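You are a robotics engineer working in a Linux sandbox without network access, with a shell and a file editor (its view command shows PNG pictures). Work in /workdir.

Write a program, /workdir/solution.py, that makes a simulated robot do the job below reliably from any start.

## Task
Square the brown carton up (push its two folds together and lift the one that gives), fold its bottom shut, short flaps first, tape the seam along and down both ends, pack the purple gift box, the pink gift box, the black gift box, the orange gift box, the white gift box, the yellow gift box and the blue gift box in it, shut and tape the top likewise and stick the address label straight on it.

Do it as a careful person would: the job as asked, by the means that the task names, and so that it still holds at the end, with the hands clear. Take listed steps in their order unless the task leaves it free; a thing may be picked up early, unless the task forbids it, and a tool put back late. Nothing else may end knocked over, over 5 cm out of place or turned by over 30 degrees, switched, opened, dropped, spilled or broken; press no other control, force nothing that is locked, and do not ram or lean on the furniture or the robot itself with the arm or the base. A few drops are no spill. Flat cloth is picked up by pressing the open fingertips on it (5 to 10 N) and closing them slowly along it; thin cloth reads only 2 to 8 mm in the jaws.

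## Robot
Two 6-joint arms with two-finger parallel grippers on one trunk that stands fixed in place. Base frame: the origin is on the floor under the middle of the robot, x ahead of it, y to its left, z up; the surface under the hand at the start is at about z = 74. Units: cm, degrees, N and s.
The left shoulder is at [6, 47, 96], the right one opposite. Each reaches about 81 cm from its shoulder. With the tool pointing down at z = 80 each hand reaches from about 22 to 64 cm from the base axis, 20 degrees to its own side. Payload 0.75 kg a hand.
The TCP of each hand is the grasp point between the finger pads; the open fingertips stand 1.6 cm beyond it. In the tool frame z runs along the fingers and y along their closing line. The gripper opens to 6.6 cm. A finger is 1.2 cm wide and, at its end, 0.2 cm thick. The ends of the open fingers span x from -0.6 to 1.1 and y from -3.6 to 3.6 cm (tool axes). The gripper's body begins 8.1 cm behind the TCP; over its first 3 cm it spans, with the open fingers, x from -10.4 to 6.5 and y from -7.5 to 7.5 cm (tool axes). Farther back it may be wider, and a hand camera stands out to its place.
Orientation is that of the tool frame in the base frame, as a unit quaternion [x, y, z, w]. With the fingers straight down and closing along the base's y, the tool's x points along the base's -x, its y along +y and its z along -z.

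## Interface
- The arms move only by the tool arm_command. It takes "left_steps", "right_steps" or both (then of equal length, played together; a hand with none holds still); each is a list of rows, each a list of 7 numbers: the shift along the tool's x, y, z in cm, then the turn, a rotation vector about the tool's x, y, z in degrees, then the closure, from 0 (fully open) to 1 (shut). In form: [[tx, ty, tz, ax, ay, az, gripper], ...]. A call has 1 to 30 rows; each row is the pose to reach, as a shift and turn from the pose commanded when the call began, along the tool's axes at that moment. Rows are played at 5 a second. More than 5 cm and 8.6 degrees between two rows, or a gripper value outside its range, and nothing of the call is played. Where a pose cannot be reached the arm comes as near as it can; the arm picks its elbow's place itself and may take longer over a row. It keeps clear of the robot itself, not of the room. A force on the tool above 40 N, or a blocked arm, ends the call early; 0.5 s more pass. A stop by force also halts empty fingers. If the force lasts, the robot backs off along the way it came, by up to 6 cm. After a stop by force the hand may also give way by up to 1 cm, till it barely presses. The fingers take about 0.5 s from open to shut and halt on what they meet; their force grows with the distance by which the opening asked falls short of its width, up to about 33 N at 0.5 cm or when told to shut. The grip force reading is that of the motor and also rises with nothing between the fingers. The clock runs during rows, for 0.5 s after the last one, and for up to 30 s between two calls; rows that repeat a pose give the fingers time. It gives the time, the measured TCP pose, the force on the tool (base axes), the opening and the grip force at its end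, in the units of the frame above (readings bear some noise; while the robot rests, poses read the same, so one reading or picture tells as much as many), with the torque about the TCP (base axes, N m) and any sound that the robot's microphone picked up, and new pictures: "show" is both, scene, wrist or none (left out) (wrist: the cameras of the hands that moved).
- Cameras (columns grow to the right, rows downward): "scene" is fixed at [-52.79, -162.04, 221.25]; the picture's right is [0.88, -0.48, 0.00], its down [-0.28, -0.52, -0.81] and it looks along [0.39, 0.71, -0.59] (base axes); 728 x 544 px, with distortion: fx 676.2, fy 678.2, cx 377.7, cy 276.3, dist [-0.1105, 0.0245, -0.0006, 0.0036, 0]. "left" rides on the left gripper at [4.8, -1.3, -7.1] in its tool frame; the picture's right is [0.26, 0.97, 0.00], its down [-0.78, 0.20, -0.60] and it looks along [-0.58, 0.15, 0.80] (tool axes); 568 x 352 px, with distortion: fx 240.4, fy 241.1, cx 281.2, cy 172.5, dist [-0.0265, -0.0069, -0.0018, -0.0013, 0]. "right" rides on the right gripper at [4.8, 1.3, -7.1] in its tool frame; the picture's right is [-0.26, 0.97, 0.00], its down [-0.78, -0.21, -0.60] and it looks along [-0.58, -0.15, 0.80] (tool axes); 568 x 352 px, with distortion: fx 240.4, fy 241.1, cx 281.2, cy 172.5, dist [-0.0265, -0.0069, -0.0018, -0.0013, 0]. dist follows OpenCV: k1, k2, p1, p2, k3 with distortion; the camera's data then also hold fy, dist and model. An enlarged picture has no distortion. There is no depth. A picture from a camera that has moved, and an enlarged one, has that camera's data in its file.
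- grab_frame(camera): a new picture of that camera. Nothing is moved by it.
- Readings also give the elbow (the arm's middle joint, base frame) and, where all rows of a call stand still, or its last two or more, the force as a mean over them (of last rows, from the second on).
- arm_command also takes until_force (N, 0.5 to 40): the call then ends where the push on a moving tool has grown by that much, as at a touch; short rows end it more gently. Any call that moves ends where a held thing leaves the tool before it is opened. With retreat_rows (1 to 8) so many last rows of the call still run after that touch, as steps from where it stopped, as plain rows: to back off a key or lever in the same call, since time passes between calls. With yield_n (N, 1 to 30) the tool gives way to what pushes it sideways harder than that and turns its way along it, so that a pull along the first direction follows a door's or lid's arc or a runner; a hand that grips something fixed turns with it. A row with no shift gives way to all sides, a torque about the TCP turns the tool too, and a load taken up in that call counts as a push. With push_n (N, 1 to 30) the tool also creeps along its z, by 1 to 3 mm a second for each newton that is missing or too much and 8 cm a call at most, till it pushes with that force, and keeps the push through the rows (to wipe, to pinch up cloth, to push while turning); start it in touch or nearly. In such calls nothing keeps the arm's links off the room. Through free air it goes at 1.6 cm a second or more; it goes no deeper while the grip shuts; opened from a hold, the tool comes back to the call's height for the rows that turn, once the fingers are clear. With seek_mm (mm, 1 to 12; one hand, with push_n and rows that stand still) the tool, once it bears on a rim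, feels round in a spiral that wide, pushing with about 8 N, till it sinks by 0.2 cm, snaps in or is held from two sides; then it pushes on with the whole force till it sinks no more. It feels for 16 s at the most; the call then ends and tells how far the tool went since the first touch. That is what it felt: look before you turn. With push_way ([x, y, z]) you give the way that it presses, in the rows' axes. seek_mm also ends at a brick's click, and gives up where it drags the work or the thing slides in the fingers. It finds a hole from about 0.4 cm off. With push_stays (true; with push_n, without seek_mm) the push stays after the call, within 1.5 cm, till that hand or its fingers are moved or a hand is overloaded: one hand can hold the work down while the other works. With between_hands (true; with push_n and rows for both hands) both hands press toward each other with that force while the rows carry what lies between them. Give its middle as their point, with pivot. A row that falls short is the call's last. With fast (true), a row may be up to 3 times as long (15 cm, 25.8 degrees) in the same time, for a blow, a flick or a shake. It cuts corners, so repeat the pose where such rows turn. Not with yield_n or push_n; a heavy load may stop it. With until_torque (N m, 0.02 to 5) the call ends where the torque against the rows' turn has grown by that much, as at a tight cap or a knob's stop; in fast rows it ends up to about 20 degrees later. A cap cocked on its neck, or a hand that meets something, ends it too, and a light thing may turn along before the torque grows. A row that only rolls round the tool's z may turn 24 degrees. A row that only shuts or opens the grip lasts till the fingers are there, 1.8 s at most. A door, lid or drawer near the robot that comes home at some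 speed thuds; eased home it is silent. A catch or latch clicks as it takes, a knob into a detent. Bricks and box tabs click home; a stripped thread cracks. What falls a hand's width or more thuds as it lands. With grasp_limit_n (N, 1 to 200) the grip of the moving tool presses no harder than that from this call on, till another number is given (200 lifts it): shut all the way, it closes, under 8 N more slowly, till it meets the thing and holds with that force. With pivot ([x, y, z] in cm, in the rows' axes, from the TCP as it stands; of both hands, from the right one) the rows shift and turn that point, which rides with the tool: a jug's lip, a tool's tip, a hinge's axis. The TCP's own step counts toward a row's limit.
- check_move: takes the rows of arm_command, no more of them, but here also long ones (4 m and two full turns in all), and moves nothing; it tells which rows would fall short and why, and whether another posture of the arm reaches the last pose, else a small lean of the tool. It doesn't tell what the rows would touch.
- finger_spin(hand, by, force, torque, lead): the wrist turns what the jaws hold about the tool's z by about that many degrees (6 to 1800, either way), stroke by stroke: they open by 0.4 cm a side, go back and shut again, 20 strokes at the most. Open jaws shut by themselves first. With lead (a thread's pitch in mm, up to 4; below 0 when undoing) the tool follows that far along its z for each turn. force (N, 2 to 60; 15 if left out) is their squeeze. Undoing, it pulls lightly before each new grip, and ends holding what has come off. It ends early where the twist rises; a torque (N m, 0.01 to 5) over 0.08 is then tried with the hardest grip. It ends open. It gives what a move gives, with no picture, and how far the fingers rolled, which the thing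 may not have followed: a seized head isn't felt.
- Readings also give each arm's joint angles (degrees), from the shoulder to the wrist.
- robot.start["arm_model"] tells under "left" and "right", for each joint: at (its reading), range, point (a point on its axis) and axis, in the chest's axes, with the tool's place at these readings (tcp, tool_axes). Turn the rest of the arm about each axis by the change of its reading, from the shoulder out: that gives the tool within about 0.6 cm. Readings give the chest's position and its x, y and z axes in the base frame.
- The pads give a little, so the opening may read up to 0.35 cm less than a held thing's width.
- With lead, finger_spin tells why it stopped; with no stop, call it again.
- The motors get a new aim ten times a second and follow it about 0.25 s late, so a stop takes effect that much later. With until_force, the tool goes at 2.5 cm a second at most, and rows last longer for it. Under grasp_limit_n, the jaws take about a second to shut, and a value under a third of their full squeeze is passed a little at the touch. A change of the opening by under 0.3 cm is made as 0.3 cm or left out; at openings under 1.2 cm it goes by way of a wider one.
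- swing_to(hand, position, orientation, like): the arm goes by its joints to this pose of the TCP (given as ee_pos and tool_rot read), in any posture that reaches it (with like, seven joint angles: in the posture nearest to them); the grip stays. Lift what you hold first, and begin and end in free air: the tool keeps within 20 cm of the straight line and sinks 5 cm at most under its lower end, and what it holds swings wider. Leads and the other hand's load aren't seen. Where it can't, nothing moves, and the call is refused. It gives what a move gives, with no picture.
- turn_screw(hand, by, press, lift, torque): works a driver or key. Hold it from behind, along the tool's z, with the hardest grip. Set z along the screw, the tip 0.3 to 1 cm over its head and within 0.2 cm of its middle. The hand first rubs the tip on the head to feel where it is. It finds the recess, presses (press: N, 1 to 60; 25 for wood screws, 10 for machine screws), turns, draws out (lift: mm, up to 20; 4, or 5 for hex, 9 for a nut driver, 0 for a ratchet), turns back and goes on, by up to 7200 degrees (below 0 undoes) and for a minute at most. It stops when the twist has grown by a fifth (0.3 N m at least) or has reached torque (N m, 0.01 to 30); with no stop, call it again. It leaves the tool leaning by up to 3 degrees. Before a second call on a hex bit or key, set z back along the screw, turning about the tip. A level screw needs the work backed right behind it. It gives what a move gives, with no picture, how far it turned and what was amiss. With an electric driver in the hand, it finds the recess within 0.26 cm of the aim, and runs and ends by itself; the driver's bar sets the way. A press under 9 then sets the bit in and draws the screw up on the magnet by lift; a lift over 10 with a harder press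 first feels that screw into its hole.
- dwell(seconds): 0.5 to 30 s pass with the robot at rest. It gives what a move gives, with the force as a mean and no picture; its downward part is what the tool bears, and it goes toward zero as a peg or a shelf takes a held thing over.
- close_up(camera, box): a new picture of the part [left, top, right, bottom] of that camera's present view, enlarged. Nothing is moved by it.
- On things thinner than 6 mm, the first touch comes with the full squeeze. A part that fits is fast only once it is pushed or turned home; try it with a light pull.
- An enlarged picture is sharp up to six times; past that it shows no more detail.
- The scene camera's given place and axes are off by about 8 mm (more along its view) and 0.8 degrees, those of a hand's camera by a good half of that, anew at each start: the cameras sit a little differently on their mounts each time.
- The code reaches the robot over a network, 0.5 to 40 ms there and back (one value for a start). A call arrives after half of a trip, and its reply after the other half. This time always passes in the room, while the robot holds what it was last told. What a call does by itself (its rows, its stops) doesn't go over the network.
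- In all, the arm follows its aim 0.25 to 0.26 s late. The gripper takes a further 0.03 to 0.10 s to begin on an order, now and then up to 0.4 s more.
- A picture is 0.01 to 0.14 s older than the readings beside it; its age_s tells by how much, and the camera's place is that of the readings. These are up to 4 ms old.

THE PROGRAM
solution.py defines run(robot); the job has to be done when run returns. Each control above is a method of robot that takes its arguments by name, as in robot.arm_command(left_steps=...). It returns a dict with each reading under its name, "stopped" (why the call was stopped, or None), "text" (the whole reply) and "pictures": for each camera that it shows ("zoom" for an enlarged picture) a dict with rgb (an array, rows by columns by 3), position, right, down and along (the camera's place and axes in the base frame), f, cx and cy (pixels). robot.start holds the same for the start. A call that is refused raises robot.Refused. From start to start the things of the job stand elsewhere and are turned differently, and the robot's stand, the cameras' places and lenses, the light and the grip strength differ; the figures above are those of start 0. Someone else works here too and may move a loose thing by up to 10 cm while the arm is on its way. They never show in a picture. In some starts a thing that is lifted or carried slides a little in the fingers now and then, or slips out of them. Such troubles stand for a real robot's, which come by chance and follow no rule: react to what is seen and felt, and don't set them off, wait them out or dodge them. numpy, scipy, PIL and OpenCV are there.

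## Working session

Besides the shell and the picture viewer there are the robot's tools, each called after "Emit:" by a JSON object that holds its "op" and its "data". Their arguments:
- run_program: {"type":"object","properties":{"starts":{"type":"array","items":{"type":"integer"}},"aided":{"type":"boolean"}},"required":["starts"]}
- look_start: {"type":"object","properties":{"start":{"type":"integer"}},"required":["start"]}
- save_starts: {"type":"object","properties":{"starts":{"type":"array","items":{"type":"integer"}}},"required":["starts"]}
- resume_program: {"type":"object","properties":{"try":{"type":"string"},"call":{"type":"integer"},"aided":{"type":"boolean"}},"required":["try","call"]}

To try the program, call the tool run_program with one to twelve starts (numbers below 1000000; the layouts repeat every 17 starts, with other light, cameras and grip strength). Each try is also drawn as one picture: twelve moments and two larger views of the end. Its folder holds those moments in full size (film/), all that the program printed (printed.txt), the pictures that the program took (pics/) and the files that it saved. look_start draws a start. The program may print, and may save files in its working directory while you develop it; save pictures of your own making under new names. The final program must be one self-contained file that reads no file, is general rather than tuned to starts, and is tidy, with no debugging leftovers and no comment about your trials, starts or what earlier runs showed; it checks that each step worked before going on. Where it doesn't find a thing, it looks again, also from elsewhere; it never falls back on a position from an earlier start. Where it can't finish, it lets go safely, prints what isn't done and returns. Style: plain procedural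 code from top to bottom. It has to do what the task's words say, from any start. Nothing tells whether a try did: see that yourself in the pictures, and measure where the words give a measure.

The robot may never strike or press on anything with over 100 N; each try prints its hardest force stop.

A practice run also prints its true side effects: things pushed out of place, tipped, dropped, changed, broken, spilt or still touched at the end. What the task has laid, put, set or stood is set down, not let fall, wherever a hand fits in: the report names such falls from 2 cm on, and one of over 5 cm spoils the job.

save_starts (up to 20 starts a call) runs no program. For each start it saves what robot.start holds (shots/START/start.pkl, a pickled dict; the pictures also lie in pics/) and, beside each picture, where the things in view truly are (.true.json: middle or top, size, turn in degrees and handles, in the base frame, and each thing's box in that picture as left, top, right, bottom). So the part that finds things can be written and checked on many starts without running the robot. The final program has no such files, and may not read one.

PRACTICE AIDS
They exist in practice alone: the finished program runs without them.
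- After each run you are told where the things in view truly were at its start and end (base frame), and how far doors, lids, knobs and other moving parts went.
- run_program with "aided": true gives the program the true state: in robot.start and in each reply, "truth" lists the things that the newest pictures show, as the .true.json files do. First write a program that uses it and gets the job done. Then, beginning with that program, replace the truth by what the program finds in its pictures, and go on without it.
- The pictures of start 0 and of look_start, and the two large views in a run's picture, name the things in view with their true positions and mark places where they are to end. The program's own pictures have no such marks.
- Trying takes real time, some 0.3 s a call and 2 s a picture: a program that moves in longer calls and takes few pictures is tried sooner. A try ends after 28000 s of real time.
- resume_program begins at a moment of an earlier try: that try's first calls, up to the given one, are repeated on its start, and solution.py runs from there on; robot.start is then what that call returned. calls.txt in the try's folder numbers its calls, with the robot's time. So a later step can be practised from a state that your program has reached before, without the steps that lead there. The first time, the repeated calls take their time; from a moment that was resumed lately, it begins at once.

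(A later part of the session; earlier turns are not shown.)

View /workdir/w/m.png

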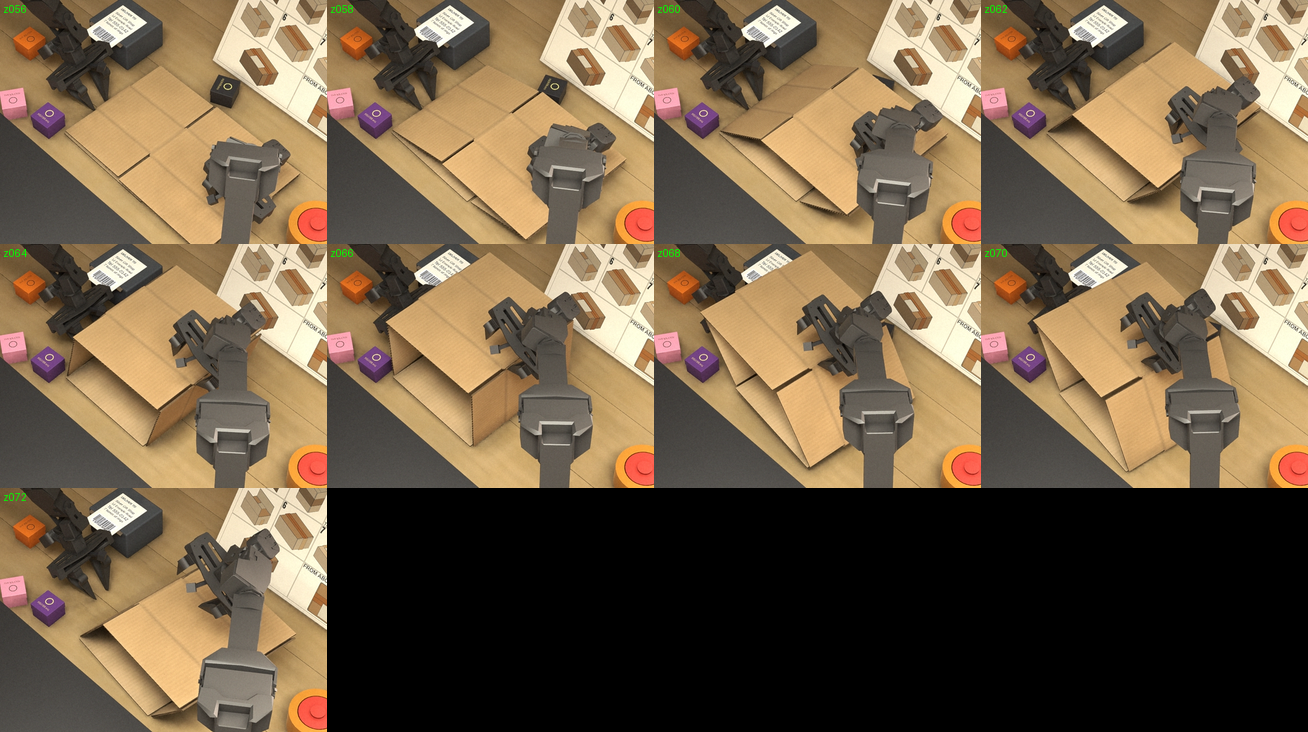

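```bash
cd /workdir; cat parts.txt; wc -l src/*.py; cat mk.sh; cat lp.sh; cat w/e52.py; ./lp.sh 220 | tail -50
```

```text
src/base.py src/motion.py src/room.py src/vision.py src/shapes.py src/survey.py src/gifts.py src/carton.py src/setup.py src/flaps.py src/tape.py src/pack.py src/label.py
   124 src/base.py
    97 src/carton.py
   143 src/dev.py
   102 src/flaps.py
   141 src/gifts.py
   122 src/label.py
   189 src/motion.py
   126 src/motion0.py
   216 src/motion1.py
    78 src/pack.py
   200 src/room.py
   227 src/setup.py
    40 src/shapes.py
   298 src/survey.py
   177 src/tape.py
   248 src/vision.py
  2528 total
#!/bin/bash
# usage: mk.sh files...   (dev build: final sources + dev helpers + the given files)
cd /workdir; cat $(cat parts.txt) src/dev.py "$@" > /workdir/solution.py && python3 -m py_compile /workdir/solution.py && wc -l /workdir/solution.py
#!/bin/bash
d=$(ls -d /workdir/runs/* | tail -1); echo $d; cut -c1-${1:-260} $d/printed.txt | grep -v '^ *$'

def trial(robot):
    s = int(os.getcwd().split("start")[-1]); resume(robot, 91, {5: 47, 1: 63, 6: 66}[s])
    expect(place=PLACES.pop("carton"), shear=88.0); del ROOM["carton"]
    F, ignore = flat_pose(*CARTON["numbers"][:3]), (*SHELL, "table")
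    def tell():
        zoom(apply(F, (3, 0, 8)), 24); w = [x for x in things() if "now" in x and "wall" in x["name"]][:1]; t = truth("brown carton inside")
        I = inv(F); print(DEV["n"], "L", apply(I @ at("left"), TIP).round(1), "R", apply(I @ at("right"), TIP).round(1), (I[:3, :3] @ lag("right")).round(1), (I[:3, :3] @ STATE["reply"]["right_wrist_force"]).round(), w and min(w[0]["now"], 180 - w[0]["now"]) , w and (w[0]["name"][13], w[0]["now"]), t and (apply(I, t["top"])[:2].round(1) + (0, 4.5), t["yaw"]))
    fingers("left", 0.5); fingers("right", 0.0)
    along = fold_places(F, (*ignore, *HANDS))[1]; print(along, CARTON["numbers"][:3])
    left = set_out("left", [anvil_way(F, np.clip(along, -3, 3))], (*ignore, "right"), gap=1.0)
    right = set_out("right", [pusher_way(F, along, flip, 2, 100) for flip in (1, -1)], (*ignore, "left"), gap=1.0)
    move(left[1], right[1]); move(left[2], shifted(right[2], -1.2 * UP), cm=0.7)
    error = lag("right")[2] - 0.5; right = [shifted(T, error * UP) for T in right]
    move(right=right[2], cm=0.5); move(right=right[3], cm=0.7); tell()
    for k in range(4, 27, 4): move(right=right[k:k + 4]); tell()
    call("dwell", seconds=20); tell()
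    move(right=[shifted(goal("right"), F[:3, :3] @ shift) for shift in ((4, 0, 1), (10, 0, 4), (10, 0, 9))]); tell()
/workdir/runs/092_start5
-4 [ 40.37   2.4  -90.21]
56 L [-14.3  -2.    0.1] R [23.8 -3.6  1.1] [ 2.6  0.4 -0.5] [ 32. -10.  12.] 2.0 ('b', 178.0) (array([-2. ,  0.4]), -92.0)
58 L [-14.3  -1.9   0.1] R [23.1 -3.6  5.3] [ 2.5  0.4 -0.9] [24. -3. -1.] 16.400000000000006 ('b', 163.6) (array([-2.1,  0.5]), -92.0)
60 L [-14.3  -1.9   0.1] R [20.9 -3.1 10.9] [2.  0.9 0.1] [20. -2.  6.] 36.1 ('l', 36.1) (array([-2. ,  0.6]), -91.0)
62 L [-14.3  -1.9   0.1] R [17.  -3.1 15.6] [0.9 0.9 1. ] [10.  0.  7.] 56.6 ('l', 56.6) (array([-1.8,  0.6]), -91.0)
64 L [-14.3  -1.9   0.1] R [12.3 -3.3 18.3] [0.2 0.7 1. ] [10. -4. 11.] 75.2 ('l', 75.2) (array([-1.7,  0.5]), -91.0)
66 L [-14.3  -1.8   0.1] R [ 8.3 -3.  19.3] [0.8 1.  0.9] [17. -5. 11.] 89.9 ('l', 90.1) (array([-1.5,  0.5]), -91.0)
68 L [-14.3  -1.9   0.1] R [ 4.5 -3.7 18. ] [ 0.5  0.3 -0.3] [ 6. -5.  0.] 59.5 ('l', 120.5) (array([ 4.4, -1.9]), -98.0)
70 L [-14.   -2.    0.1] R [ 3.9 -3.8 18.4] [-0.1  0.2  0.1] [ 3. -2.  2.] 64.6 ('l', 115.4) (array([ 4.2, -1.9]), -99.0)
72 L [-14.   -2.    0.1] R [14.  -4.2 26.9] [-0.1 -0.2 -0.4] [-1.  1. -4.] 54.7 ('b', 125.3) (array([ 4.4, -1.7]), -98.0)
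```

```bash
cd /workdir; cat src/base.py src/motion.py
```

```text
import numpy as np
import cv2
from scipy.optimize import linear_sum_assignment
from scipy.spatial.transform import Rotation

HANDS = ("left", "right")
X, Y, UP = np.eye(3)
TABLE = 74.0
UPPER_ARM, FOREARM, HAND_LENGTH, ELBOW_OFFSET = 30.6, 30.0, 20.0, 11.27
JOINT_LOW = np.array([-175.0, -104.0, 2.0, -175.0, -105.0, -175.0])
JOINT_HIGH = np.array([175.0, 70.0, 178.0, 175.0, 126.0, 175.0])
SIDE = {"left": 1.0, "right": -1.0}
SHOULDER_PLAN = np.array([6.0, 47.0, 96.0])
SHOULDER = {hand: SHOULDER_PLAN * (1, SIDE[hand], 1) for hand in HANDS}


def vec(*values):
    return np.array(values, float)


def unit(v):
    v = np.asarray(v, float)
    return v / np.linalg.norm(v)


def turn(axis, degrees):
    return Rotation.from_rotvec(unit(axis) * np.radians(degrees)).as_matrix()


def pose(position, axes=None):
    T = np.eye(4)
    T[:3, 3] = position
    if axes is not None:
        T[:3, :3] = axes
    return T


def inv(T):
    return pose(-T[:3, :3].T @ T[:3, 3], T[:3, :3].T)


def apply(T, points):
    return np.asarray(points, float) @ T[:3, :3].T + T[:3, 3]


def rotvec(R):
    return np.degrees(Rotation.from_matrix(R).as_rotvec())


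def from_rotvec(v):
    return Rotation.from_rotvec(np.radians(v)).as_matrix()


def tool_axes(along, closing):
    """Tool frame with the fingers along `along`, closing as near to `closing` as can be."""
    z = unit(along)
    y = unit(np.asarray(closing, float) - z * np.dot(closing, z))
    return np.column_stack([np.cross(y, z), y, z])


def heading(degrees):
    return vec(np.cos(np.radians(degrees)), np.sin(np.radians(degrees)), 0.0)


def bearing_of(direction):
    return np.degrees(np.arctan2(direction[1], direction[0]))


def wrap(degrees, period=360.0):
    return (degrees + period / 2) % period - period / 2


def blend(A, B, t):
    return pose(A[:3, 3] + t * (B[:3, 3] - A[:3, 3]),
                A[:3, :3] @ from_rotvec(t * rotvec(A[:3, :3].T @ B[:3, :3])))


def rot_x(d):
    c, s = np.cos(np.radians(d)), np.sin(np.radians(d))
    return np.array([[1, 0, 0], [0, c, -s], [0, s, c]])


def rot_y(d):
    c, s = np.cos(np.radians(d)), np.sin(np.radians(d))
    return np.array([[c, 0, s], [0, 1, 0], [-s, 0, c]])


def rot_z(d):
    c, s = np.cos(np.radians(d)), np.sin(np.radians(d))
    return np.array([[c, -s, 0], [s, c, 0], [0, 0, 1]])


def arm_frames(hand, q):
    """Elbow, wrist and tool pose for the six joint angles."""
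    s = SIDE[hand]
    waist = rot_z(-s * q[0])
    elbow = SHOULDER[hand] + waist @ rot_y(q[1] + ELBOW_OFFSET) @ UP * UPPER_ARM
    fore = waist @ rot_y(q[1] + q[2])
    wrist = elbow + fore @ UP * FOREARM
    axes = fore @ rot_z(-s * q[3]) @ rot_y(q[4]) @ rot_z(-s * q[5])
    return elbow, wrist, pose(wrist + axes[:, 2] * HAND_LENGTH, axes)


def arm_postures(hand, T):
    """Both wrist postures (elbow up) that give this tool pose, each with its margin to the joint limits."""
    s = SIDE[hand]
    w = T[:3, 3] - T[:3, 2] * HAND_LENGTH - SHOULDER[hand]
    reach = np.linalg.norm(w)
    cosine = (reach ** 2 - UPPER_ARM ** 2 - FOREARM ** 2) / (2 * UPPER_ARM * FOREARM)
    if abs(cosine) > 1:
        return []
    bend = np.arccos(cosine)
    upper = np.degrees(np.arctan2(np.hypot(w[0], w[1]), w[2])
                       - np.arctan2(FOREARM * np.sin(bend), UPPER_ARM + FOREARM * cosine))
    q = [-s * np.degrees(np.arctan2(w[1], w[0])), upper - ELBOW_OFFSET, np.degrees(bend) + ELBOW_OFFSET]
    M = (rot_z(-s * q[0]) @ rot_y(q[1] + q[2])).T @ T[:3, :3]
    pitch = np.degrees(np.arccos(np.clip(M[2, 2], -1, 1)))
    first, last = np.degrees(np.arctan2(M[1, 2], M[0, 2])), np.degrees(np.arctan2(M[2, 1], -M[2, 0]))
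    out = []
    for a, b, c in ((first, pitch, last), (wrap(first + 180), -pitch, wrap(last + 180))):
        full = np.array(q + [-s * a, b, -s * c])
        margin = min((full - JOINT_LOW).min(), (JOINT_HIGH - full).min(), np.degrees(bend) - 10)
        out.append((full, margin))
    return out


# ---------------------------------------------------------------- arms

FRICTION = vec(0.12, 0.35, 0.37, 0.12, 0.16, 0.23)
SAG_GAIN = vec(0.0, 0.155, 0.08, 0.8, 0.4, 1.0)
SAG_BIAS = vec(0.0, 0.15, 0.0, 0.0, 0.0, 0.0)
GIVE = vec(1.0, 0.3, 0.45, 3.0, 1.5, 3.0)
TIP = vec(0.25, 0.0, 1.6)
STATE = {}


class Trouble(Exception):
    """A step cannot be done or did not work."""


def joint_lines(hand, q):
    """The six joint axes, a point on each, and the tool pose."""
    elbow, wrist, T = arm_frames(hand, q)
    s = SIDE[hand]
    waist = rot_z(-s * q[0])
    fore = waist @ rot_y(q[1] + q[2])
    axes = np.array([-s * UP, waist[:, 1], waist[:, 1], -s * fore[:, 2],
                     (fore @ rot_z(-s * q[3]))[:, 1], -s * T[:3, 2]])
    return axes, np.array([SHOULDER[hand], SHOULDER[hand], elbow, wrist, wrist, wrist]), T


def torques(axes, points, place, force):
    return (np.cross((place - points) / 100, force) * axes).sum(1)


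def lead(hand, q, slack, press):
    """By how much the joints' aim must lead them, against weight, friction and what the tool presses on."""
    axes, points, T = joint_lines(hand, q)
    weight = np.zeros(6)
    for kg, centre, joints in ((0.8, 0.3 * points[1] + 0.7 * points[2], 2), (0.75, 0.4 * points[2] + 0.6 * points[3], 3),
                               (0.9, apply(T, (-1, 0, -13)), 6)):
        weight[:joints] += torques(axes, points, centre, -9.81 * kg * UP)[:joints]
    sag = SAG_BIAS + SAG_GAIN * weight
    friction = FRICTION + vec(0, 0.53 * abs(sag[1]), 0, 0, 0, 0)
    loads = [load for load in (STATE[hand]["load"], press) if load is not None]
    return friction * slack - sag + GIVE * sum(torques(axes, points, apply(T, p), f) for p, f in loads)


def motor_angles(hand):
    return np.delete(STATE["reply"][hand + "_joint angles"], 2)


def joints(hand):
    return motor_angles(hand) + STATE[hand]["offsets"]


def at(hand):
    return arm_frames(hand, joints(hand))[2]


def motor_pose(hand, q):
    """The pose that the robot has to be given for these joint angles."""
    return shifted(arm_frames(hand, q - STATE[hand]["offsets"])[2], SHOULDER_PLAN * (1, SIDE[hand], 1) - SHOULDER[hand])


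def opening(hand):
    return STATE["reply"][hand + "_grip_width"]


def goal(hand):
    return STATE[hand]["goal"]


def shifted(T, shift):
    return pose(T[:3, 3] + shift, T[:3, :3])


def lag(hand, point=TIP):
    return apply(at(hand), point) - apply(goal(hand), point)


def put(point, place, axes):
    """The tool pose with these axes that brings this point of the tool to that place."""
    return pose(np.asarray(place, float) - axes @ np.asarray(point, float), axes)


def lean(direction, degrees):
    return -UP * np.cos(np.radians(degrees)) + unit(direction) * np.sin(np.radians(degrees))


def posture(hand, T, near):
    """The joint angles for this pose that lie nearest to `near`, and their margin to the limits."""
    postures = arm_postures(hand, T)
    if not postures:
        return near, -99.0
    return min(postures, key=lambda p: np.abs(p[0] - near).sum())


def call(name, **arguments):
    reply = getattr(STATE["robot"], name)(**arguments)
    if "left_ee_pos" in reply:
        STATE["reply"] = reply
    return reply


def begin(robot):
    STATE.update(robot=robot, reply=robot.start)
    for hand in HANDS:
        STATE[hand] = dict(offsets=np.zeros(6), grip=0.0, load=None, held=np.zeros((0, 4)), slack=np.zeros(6))
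        STATE[hand].update(q=joints(hand), goal=at(hand), aim=at(hand))


def swing(hand, q):
    """Goes straight by the joints to these angles; it also puts the known aim in step with the robot's."""
    arm = STATE[hand]
    slack = np.clip((q - joints(hand)) / 0.5, -1, 1)
    aimed = q + lead(hand, q, slack, None)
    aim = motor_pose(hand, aimed)
    reply = call("swing_to", hand=hand, position=aim[:3, 3].tolist(), like=np.insert(aimed - arm["offsets"], 2, 0.0).tolist(),
                 orientation=Rotation.from_matrix(aim[:3, :3]).as_quat().tolist())
    arm.update(goal=arm_frames(hand, q)[2], q=q, slack=slack, aim=aim)
    return not reply["stopped"]


def steps_needed(starts, ends, cm, degrees):
    steps = [inv(A) @ B for A, B in zip(starts, ends)]
    longest = max(max(np.linalg.norm(s[:3, 3]) / cm, np.linalg.norm(rotvec(s[:3, :3])) / degrees) for s in steps)
    return max(1, int(np.ceil(longest - 1e-6)))


def next_row(hand, last, T, press):
    q, margin = posture(hand, T, last["q"])
    if margin < -3:
        raise Trouble("the %s hand cannot reach %s" % (hand, T[:3, 3].round()))
    slack = np.clip(last["slack"] + (q - last["q"]) / 0.15, -1, 1)
    return dict(goal=T, q=q, slack=slack, aim=motor_pose(hand, q + lead(hand, q, slack, press)))


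def plan_rows(ways, cm, degrees, press):
    """Cuts the hands' ways into short rows that are played together."""
    rows = [{hand: STATE[hand] for hand in ways}]
    for k in range(max(len(way) for way in ways.values())):
        starts = {hand: rows[-1][hand]["goal"] for hand in ways}
        ends = {hand: way[min(k, len(way) - 1)] for hand, way in ways.items()}
        count = steps_needed(starts.values(), ends.values(), cm, degrees)
        for i in range(count):
            last, row = rows[-1], {}
            for hand in ways:
                pressing = press[hand][k] if isinstance(press.get(hand), list) else press.get(hand)
                row[hand] = next_row(hand, last[hand], blend(starts[hand], ends[hand], (i + 1) / count), pressing)
            parts = steps_needed([last[hand]["aim"] for hand in ways], [row[hand]["aim"] for hand in ways], 4.8, 8.3)
            rows += [{hand: dict(row[hand], aim=blend(last[hand]["aim"], row[hand]["aim"], (j + 1) / parts)) for hand in ways}
                     for j in range(parts)]
    return rows[1:]


def move(left=None, right=None, cm=3.0, degrees=6.5, press=None, hold=0, **options):
    """Takes the hands through poses in straight lines. `press` gives, by hand, a point of the tool and its force."""
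    ways = {hand: way if isinstance(way, list) else [way] for hand, way in zip(HANDS, (left, right)) if way is not None}
    rows = plan_rows(ways, cm, degrees, press or {})
    rows += rows[-1:] * hold
    for first in range(0, len(rows), 30):
        part, steps = rows[first:first + 30], {}
        for hand in ways:
            relative = [inv(STATE[hand]["aim"]) @ row[hand]["aim"] for row in part]
            steps[hand + "_steps"] = [[*T[:3, 3].tolist(), *rotvec(T[:3, :3]).tolist(), STATE[hand]["grip"]] for T in relative]
        reply = call("arm_command", **steps, **options)
        for hand in ways:
            STATE[hand].update(part[-1][hand])
        if reply["stopped"]:
            print("stopped:", reply["stopped"])
            for hand in ways:
                swing(hand, joints(hand))
            return False
    return True


def fingers(hand, closure, rows=3, **options):
    STATE[hand]["grip"] = closure
    call("arm_command", **{hand + "_steps": [[0, 0, 0, 0, 0, 0, closure]] * rows}, **options)


def follow(hand, way):
    """For each posture that the way can begin in: the joint angles all along it, and their least margin to the limits."""
    for q, margin in arm_postures(hand, way[0]):
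        postures = [q]
        for A, B in zip(way, way[1:]):
            count = steps_needed([A], [B], 3.0, 6.0) if margin > -5 else 0
            for i in range(count):
                q, room = posture(hand, blend(A, B, (i + 1) / count), postures[-1])
                margin = min(margin, room, 40 - np.abs(q - postures[-1]).max())
                postures.append(q)
        yield postures, margin
```

```bash
cd /workdir; cat src/carton.py src/setup.py
```

```text
# ---------------------------------------------------------------- the opened carton

# Its frame: x along the seam, toward the right arm; z toward the flaps that are being worked on.
HALF, SHORT_HINGE, FLAP, BOARD = vec(12.15, 8.7, 5.05), 4.7, 8.6, 0.175
FLAPS = dict(near=Y, far=-Y, lefthand=X, righthand=-X)
SHELL = ("walls", *FLAPS)
CARTON = dict(lying=True, bottom=False, numbers=np.zeros(8))


def upright_pose(x, y, yaw):
    return flat_pose(x, y, yaw, TABLE + HALF[2] + (BOARD if CARTON["bottom"] else FLAP))


def carton_pose(x, y, yaw, shear=0.0):
    """The middle of the carton. Lying, it is placed by the wall that it lies on."""
    if CARTON["lying"]:
        return flat_pose(x, y, yaw) @ pose(rot_y(shear) @ UP * HALF[1] + BOARD * UP, rot_x(90))
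    return upright_pose(x, y, yaw)


def carton_now():
    return carton_pose(*CARTON["numbers"][:4])


def hinge_of(flap, shear=0.0):
    """The frame of a flap's crease in the carton's frame, with y inward; and half its length."""
    inward, skew = FLAPS[flap], rot_z(-shear)
    if inward[1]:
        return pose(-skew @ inward * HALF[1] + HALF[2] * UP, tool_axes(UP, inward)), HALF[0]
    return pose(-inward * HALF[0] + SHORT_HINGE * UP, tool_axes(UP, skew @ inward)), HALF[1]


def carton_parts(x, y, yaw, shear, *angles):
    C, parts = carton_pose(x, y, yaw, shear), dict(walls=[])
    for flap, angle in zip(FLAPS, angles):
        H, half = hinge_of(flap, shear)
        parts[flap] = [block(C @ H @ pose((0, 0, 0), rot_x(-angle)), (0.25 - half, -BOARD, 0), (half - 0.25, BOARD, FLAP))]
        parts["walls"].append(block(C @ H, (-half, -BOARD, -2 * H[2, 3] - FLAP * (not CARTON["bottom"])), (half, BOARD, 0)))
    if CARTON["bottom"]:
        parts["walls"].append(block(C, -HALF - (0, 0, BOARD), HALF * (1, 1, -1) + (0, 0, 3 * BOARD)))
    return parts


def carton_solids(*numbers):
    return sum(carton_parts(*numbers).values(), [])


def expect(**changes):
    """Notes what has been done to the carton: its place (x, y, yaw), its shear or the angles of its flaps."""
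    numbers = CARTON["numbers"].copy()
    for name, value in changes.items():
        numbers[slice(3) if name == "place" else 3 + ("shear", *FLAPS).index(name)] = value
    CARTON["numbers"] = numbers
    ROOM.update(carton_parts(*numbers))


def angle_of(flap):
    return CARTON["numbers"][3 + ("shear", *FLAPS).index(flap)]


def fit_carton(views, reach, unsure):
    """The carton's numbers as the views show them, and the share of its edges that are met. `unsure` gives ranges of angles."""
    numbers, others = CARTON["numbers"], lying_about()
    numbers = search(views, carton_solids, varied(numbers, 2, np.linspace(-3, 3, 7) * min(reach, 8) ** 0.8), reach, max(0.6, reach / 9), others)[0]
    for name, (low, high) in unsure.items():
        index = 3 + ("shear", *FLAPS).index(name)
        numbers = search(views, carton_solids, varied(numbers, index, np.arange(low, high + 1, 4) - numbers[index]), 1.0 * (index == 3), 0.5, others)[0]
    return fit_edges(views, lambda x: carton_solids(*x), numbers, (1, 1, 3, 4, 6, 6, 6, 6), (7, 5, 3, 2), others=others)[::2]


def inspect(reach=3.0, instead=(), **unsure):
    """Looks at the carton with all cameras and notes how it stands: about as expected, or else in one of the other states."""
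    views, states = [], [dict(CARTON), *instead]
    for bearing, tilt, further in ((0, 35, reach), (50, 30, 12.0), (-50, 30, 20.0)):
        middle = carton_now()[:3, 3] + 3 * UP
        views += [peek(hand, middle, bearing, tilt, distance=36) for hand in HANDS] + [zoom(middle, 22 + further)]
        fits = []
        for state in states:
            CARTON.update(state)
            fits.append((*fit_carton(views, further, unsure), state))
        numbers, share, state = max(fits, key=lambda fit: fit[1])
        print("inspect", numbers.round(1), [round(fit[1], 2) for fit in fits])
        CARTON.update(dict(state, numbers=numbers) if share > 0.4 else states[0])
        expect()
        if share > 0.4:
            return views
    raise Trouble("the carton is not as it should be")


def glance(hand):
    """Notes how the carton has shifted, without moving the hands."""
    numbers, share = fit_carton([look(hand), zoom(carton_now()[:3, 3], 22)], 3.0, {})
    print("glance", numbers.round(1), round(share, 2))
    if share > 0.35:
        expect(place=numbers[:3])


# ---------------------------------------------------------------- setting the carton up

DIAGONAL = -50.0


def workplace():
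    return vec(max(37.0, STATE["edge"] + 8.5), -3.0, DIAGONAL)


def anvil_way(F, along):
    """The left hand, half open, standing on the table behind the left fold."""
    T = F @ put(TIP, (-13.3, along, -0.2), tool_axes(lean(X, 27), -Y))
    return [shifted(T, 10 * UP), shifted(T, 2 * UP), T]


def pusher(F, along, flip, x, z, slope=12.0):
    """The open right hand with the inside of its rear finger's tip at this place of the carton's cross-section."""
    return F @ put((0.25, 3.3 * flip, 1.6), (x, along, z), tool_axes(lean(-X, slope), flip * X))


def pusher_way(F, along, flip, first, last):
    """The right hand comes down beside the right fold, and carries it on an arc from one angle of the wall to another."""
    fold = lambda angle: vec(10.6 + 17 * np.cos(np.radians(angle)), 0.3 + 17 * np.sin(np.radians(angle)))
    x, z = fold(first) + (2.8, -0.2)
    way = [pusher(F, along, flip, x, z + rise, np.interp(first, (20, 120), (12, 45))) for rise in (8 if first < 8 else 4, 2, 0)]
    for angle in np.linspace(first, last, 24):
        x, z = fold(angle) + unit((-13.4, 0.3) - fold(angle)) * np.interp(angle, (2, 30, 60, 120), (3.2, 2.6, 1.6, 1.2))
        way.append(pusher(F, along, flip, x, z, np.interp(angle, (20, 120), (12, 45))))
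    return way


def fold_places(F, ignore):
    """Where along the folds the hands have the most room, and how much."""
    options = []
    for along in (0, -2, 2, -4, 4):
        left = rate("left", [anvil_way(F, np.clip(along, -3, 3))], ignore)
        right = rate("right", [pusher_way(F, along, flip, 2, 100) for flip in (1, -1)], ignore)
        options.append((min(left[0], right[0]) - 0.05 * abs(along), along))
    return max(options)


def drag_ways(hand, F, G):
    """A shut hand bears on the flat carton with the back of a finger, and takes it from F to G."""
    ways = []
    for way_in in (SIDE[hand] * X, Y, unit(Y + SIDE[hand] * X)):
        for flip in (1, -1):
            T = put(TIP, (7 - 11 * SIDE[hand], 0, -0.1), tool_axes(lean(way_in, 25), flip * way_in))
            ways.append([shifted(F @ T, 6 * UP)] + [blend(F, G, t) @ T for t in (0, 0.5, 1)] + [shifted(G @ T, 6 * UP)])
    return ways


def squaring_place():
    """The nearest place for the flat carton where it can be squared and stood up."""
    now, fixed, best = PLACES["carton"], ("carton", "table", *GIFTS, *HANDS), (-99, None)
    rim = [(x, y, z) for x in range(-12, 30, 2) for y in (-13.3, -6.5, 0, 6.5, 13.3) for z in (1, 5)]
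    places = [vec(*(now[:2] + shift[:2] + 8.5 * (heading(now[2]) - heading(yaw))[:2]), yaw) for shift in disc(7.5, 1.5) for yaw in (now[2], -82, -90)]
    for place in sorted(places, key=lambda place: np.linalg.norm((place - now) / (1, 1, 4))):
        G, cost = flat_pose(*place), 0.2 * far_off(place) + 0.03 * np.linalg.norm((place - now) / (1, 1, 4))
        merit = min(ruler(blocks_but(fixed))(np.column_stack([apply(G, rim), np.zeros(len(rim))])).min() / 2, 0.8)
        if merit - cost > best[0]:
            merit = min(merit, fold_places(G, fixed)[0])
        if merit - cost > best[0]:
            merit = min(merit, rate("left", standing_ways(carton_pose(*place), workplace()), fixed)[0])
        best = max(best, (merit - cost, place), key=lambda item: item[0])
    return best[1]


def make_room(place):
    """Moves the gift boxes that lie where the hands or the carton will have to be."""
    F, G, W = flat_pose(*PLACES["carton"]), flat_pose(*place), flat_pose(*workplace())
    busy = [block(G, (-22, -6.5, 0), (35, 6.5, 9)), block(W, (-14.5, -11, 0), (14.5, 11, 9)), block(W @ pose((0, 0, 0), rot_z(-40)), (-14.5, -11, 0), (14.5, 11, 9))]
    if far_off(place):
        busy += [block(blend(F, G, t), (-12, -13.5, 0), (29, 13.5, 9)) for t in (0.5, 1)]
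    for name in sorted(GIFTS, key=lambda name: -np.hypot(*(PLACES[name] - PLACES["carton"])[:2])):
        if ruler(busy)(vec(*PLACES[name][:2], TABLE + 2, 3.3)[None]).min() < 0:
            move_aside(name, busy)


def far_off(place):
    return np.hypot(*(place - PLACES["carton"])[:2]) > 1.4 or abs(place[2] - PLACES["carton"][2]) > 4


def find_flat():
    F = flat_pose(*PLACES["carton"])
    find_again("left", "carton", [peek(hand, apply(F, (x, 0, 1)), tilt=10) for hand, x in zip(HANDS, (-8, 25))] + [zoom(apply(F, (8, 0, 0)), 24)])


def lay_ready():
    """Slides the flat carton to where there is room to square it."""
    find_flat()
    place = squaring_place()
    for attempt in range(3):
        make_room(place)
        if not far_off(place):
            return
        for hand in HANDS:
            fingers(hand, 1.0)
        F, G = flat_pose(*PLACES["carton"]), flat_pose(*place)
        left, right = set_out_both({hand: drag_ways(hand, F, G) for hand in HANDS}, ("carton", "table"))
        move(left[1:], right[1:], cm=1.0)
        note("carton", place)
        find_flat()


def square():
    """Pushes the carton's two folds together till the right one rises, and so far over that it springs back to square."""
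    expect(place=PLACES.pop("carton"), shear=88.0)
    del ROOM["carton"]
    for attempt in range(4):
        F, angle, ignore = flat_pose(*CARTON["numbers"][:3]), max(2.0, 90 - angle_of("shear")), (*SHELL, "table")
        fingers("left", 0.5)
        fingers("right", 0.0)
        along = fold_places(F, (*ignore, *HANDS))[1]
        left = set_out("left", [anvil_way(F, np.clip(along, -3, 3))], (*ignore, "right"), gap=1.0)
        right = set_out("right", [pusher_way(F, along, flip, angle, 100 + 4 * attempt) for flip in (1, -1)], (*ignore, "left"), gap=1.0)
        move(left[1], right[1])
        move(left[2], shifted(right[2], -1.2 * UP) if angle < 8 else right[2], cm=0.7)
        if angle < 8:
            error = lag("right")[2] - 0.5 - 0.2 * attempt
            right = [shifted(T, error * UP) for T in right]
            move(right=right[2], cm=0.5)
        move(right=right[3], cm=0.7)
        move(right=right[4:])
        call("dwell", seconds=20)
        move(right=[shifted(goal("right"), F[:3, :3] @ shift) for shift in ((4, 0, 1), (10, 0, 4), (10, 0, 9))])
        move(left=[shifted(goal("left"), F[:3, :3] @ shift) for shift in ((-1.5, 0, 2), (-6, 0, 16))])
        expect(place=(*apply(F, (3, 0, 0))[:2], CARTON["numbers"][2]), shear=0.0)
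        inspect(reach=6.0, shear=(-20, 88))
        if abs(angle_of("shear")) < 9:
            return
    raise Trouble("the carton would not stay square")


def standing_way(C, S, flip, slant):
    """The left hand takes the upper long flap of the lying carton C and swings it up till it stands at S."""
    G = pose((-4.5, HALF[1], 11.2), tool_axes(rot_y(-slant) @ -UP, flip * Y))
    first = C @ pose(G[:3, 3], rot_x(-12) @ G[:3, :3])
    last = S @ pose(G[:3, 3], rot_x(-11) @ G[:3, :3])
    back = shifted(first, -6 * (C @ G)[:3, 2])
    way = [shifted(back, 6 * UP), back, first]
    for t in np.linspace(0, 1, 7):
        T, tilts = blend(first, last, t), np.radians(89 * t + vec(0, 4, 8))
        way.append(pose((*T[:2, 3], TABLE + 2 + (17.2 * np.cos(tilts) + (11.5 + S[2, 3] - TABLE) * np.sin(tilts)).max()), T[:3, :3]))
    return way + [shifted(S @ G, -0.3 * UP)]


def standing_ways(C, place):
    return [standing_way(C, upright_pose(*place), flip, slant) for slant in (25, 40, 55, 10) for flip in (1, -1)]


def stand_up():
    """Stands the lying carton up at the workplace, with the flaps that face the robot on top."""
    for attempt in range(4):
        fingers("left", 0.0)
        stand_aside("right", upright_pose(*workplace())[None, :3, 3])
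        way = set_out("left", standing_ways(carton_now(), workplace()), SHELL)
        move(left=way[1])
        move(left=way[2], cm=1.5)
        fingers("left", 1.0, 6, grasp_limit_n=200)
        move(left=way[3:], cm=1.5, degrees=4)
        fingers("left", 0.5)
        move(left=shifted(goal("left"), 7 * UP - 4 * goal("left")[:3, 2]))
        before = dict(CARTON)
        CARTON["lying"] = False
        expect(place=workplace())
        inspect(4.0, [before])
        if not CARTON["lying"]:
            return set_straight()
    raise Trouble("could not stand the carton up")


def set_straight():
    """Takes the standing carton by its near long flap, and draws it to the workplace if it is off."""
    for attempt in range(3):
        off = CARTON["numbers"][:3] - workplace()
        if np.hypot(*off[:2]) < 2.0 and abs(off[2]) < 6:
            return
        C, S = carton_now(), upright_pose(*workplace())
        grips = [hinge_of("near")[0] @ pose((0, 0, 0), rot_x(-angle_of("near"))) @ pose((0, 0, 6.8), tool_axes(lean(X, slant), flip * Y))
                 for slant in (0, 20, -20, 35, -35) for flip in (1, -1)]
        fingers("right", 0.3)
        stand_aside("left", S[None, :3, 3])
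        way = set_out("right", [[C @ G @ pose((0, 0, -6))] + [blend(C, S, t) @ G for t in (0, 0.33, 0.66, 1)] for G in grips], SHELL)
        move(right=way[1], cm=1.5)
        fingers("right", 1.0, 5, grasp_limit_n=200)
        move(right=way[2:], cm=1.0, degrees=3)
        fingers("right", 0.5)
        move(right=goal("right") @ pose((0, 0, -7)))
        expect(place=workplace())
        inspect(4.0)


def tipping_way(hand, C, L, flip, swing_):
    """A shut hand presses the back of a finger on an end wall, and rolls the carton from C onto its far wall, at L."""
    way_in = SIDE[hand] * X
    hold = lambda gap: put((0.25, flip * 0.2, 1.6), vec(0, -5.3, 0.3) - way_in * (HALF[0] + 0.3 + gap),
                           rot_x(swing_) @ tool_axes(lean(way_in, 28), flip * way_in))
    way = [shifted(C @ hold(3), 4 * UP), C @ hold(2), C @ hold(-0.8)]
    for t in np.linspace(0, 1, 10):
        B = blend(C, pose(L[:3, 3], L[:3, :3] @ rot_x(90)), t) @ pose((0, 0, 0), rot_x(-90 * t))
        low = apply(B, [(0, y, z) for y in (-8.9, 8.9) for z in (-13.7, 5.2)])[:, 2].min()
        way.append(shifted(B, (TABLE + 1.5 - low) * UP) @ hold(-0.8))
    return way + [L @ hold(-0.8), L @ hold(2), shifted(L @ hold(3), 8 * UP)]


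def tip_over():
    """Rolls the carton between both hands from its open top onto its side, with that top toward the robot."""
    place = vec(workplace()[0] + 4, -3, -90)
    for attempt in range(4):
        C, L = carton_now(), flat_pose(*place, TABLE + HALF[1] + BOARD) @ pose((0, 0, 0), rot_x(-90))
        for hand in HANDS:
            fingers(hand, 1.0)
        left, right = set_out_both({hand: [tipping_way(hand, C, L, flip, swing_) for swing_ in (60, 50) for flip in (1, -1)] for hand in HANDS}, SHELL)
        move(left[1], right[1], hold=2)
        move(left[2], right[2], cm=1.0)
        move(left[3:-3], right[3:-3], cm=2.0, degrees=4)
        move(left[-3:-1], right[-3:-1], cm=1.0)
        move(left[-1], right[-1])
        before = dict(CARTON)
        CARTON.update(lying=True, bottom=True)
        expect(place=place, shear=0, **dict.fromkeys(FLAPS, 0))
        inspect(4.0, [before])
        if CARTON["lying"]:
            return
    raise Trouble("could not turn the carton over")
```

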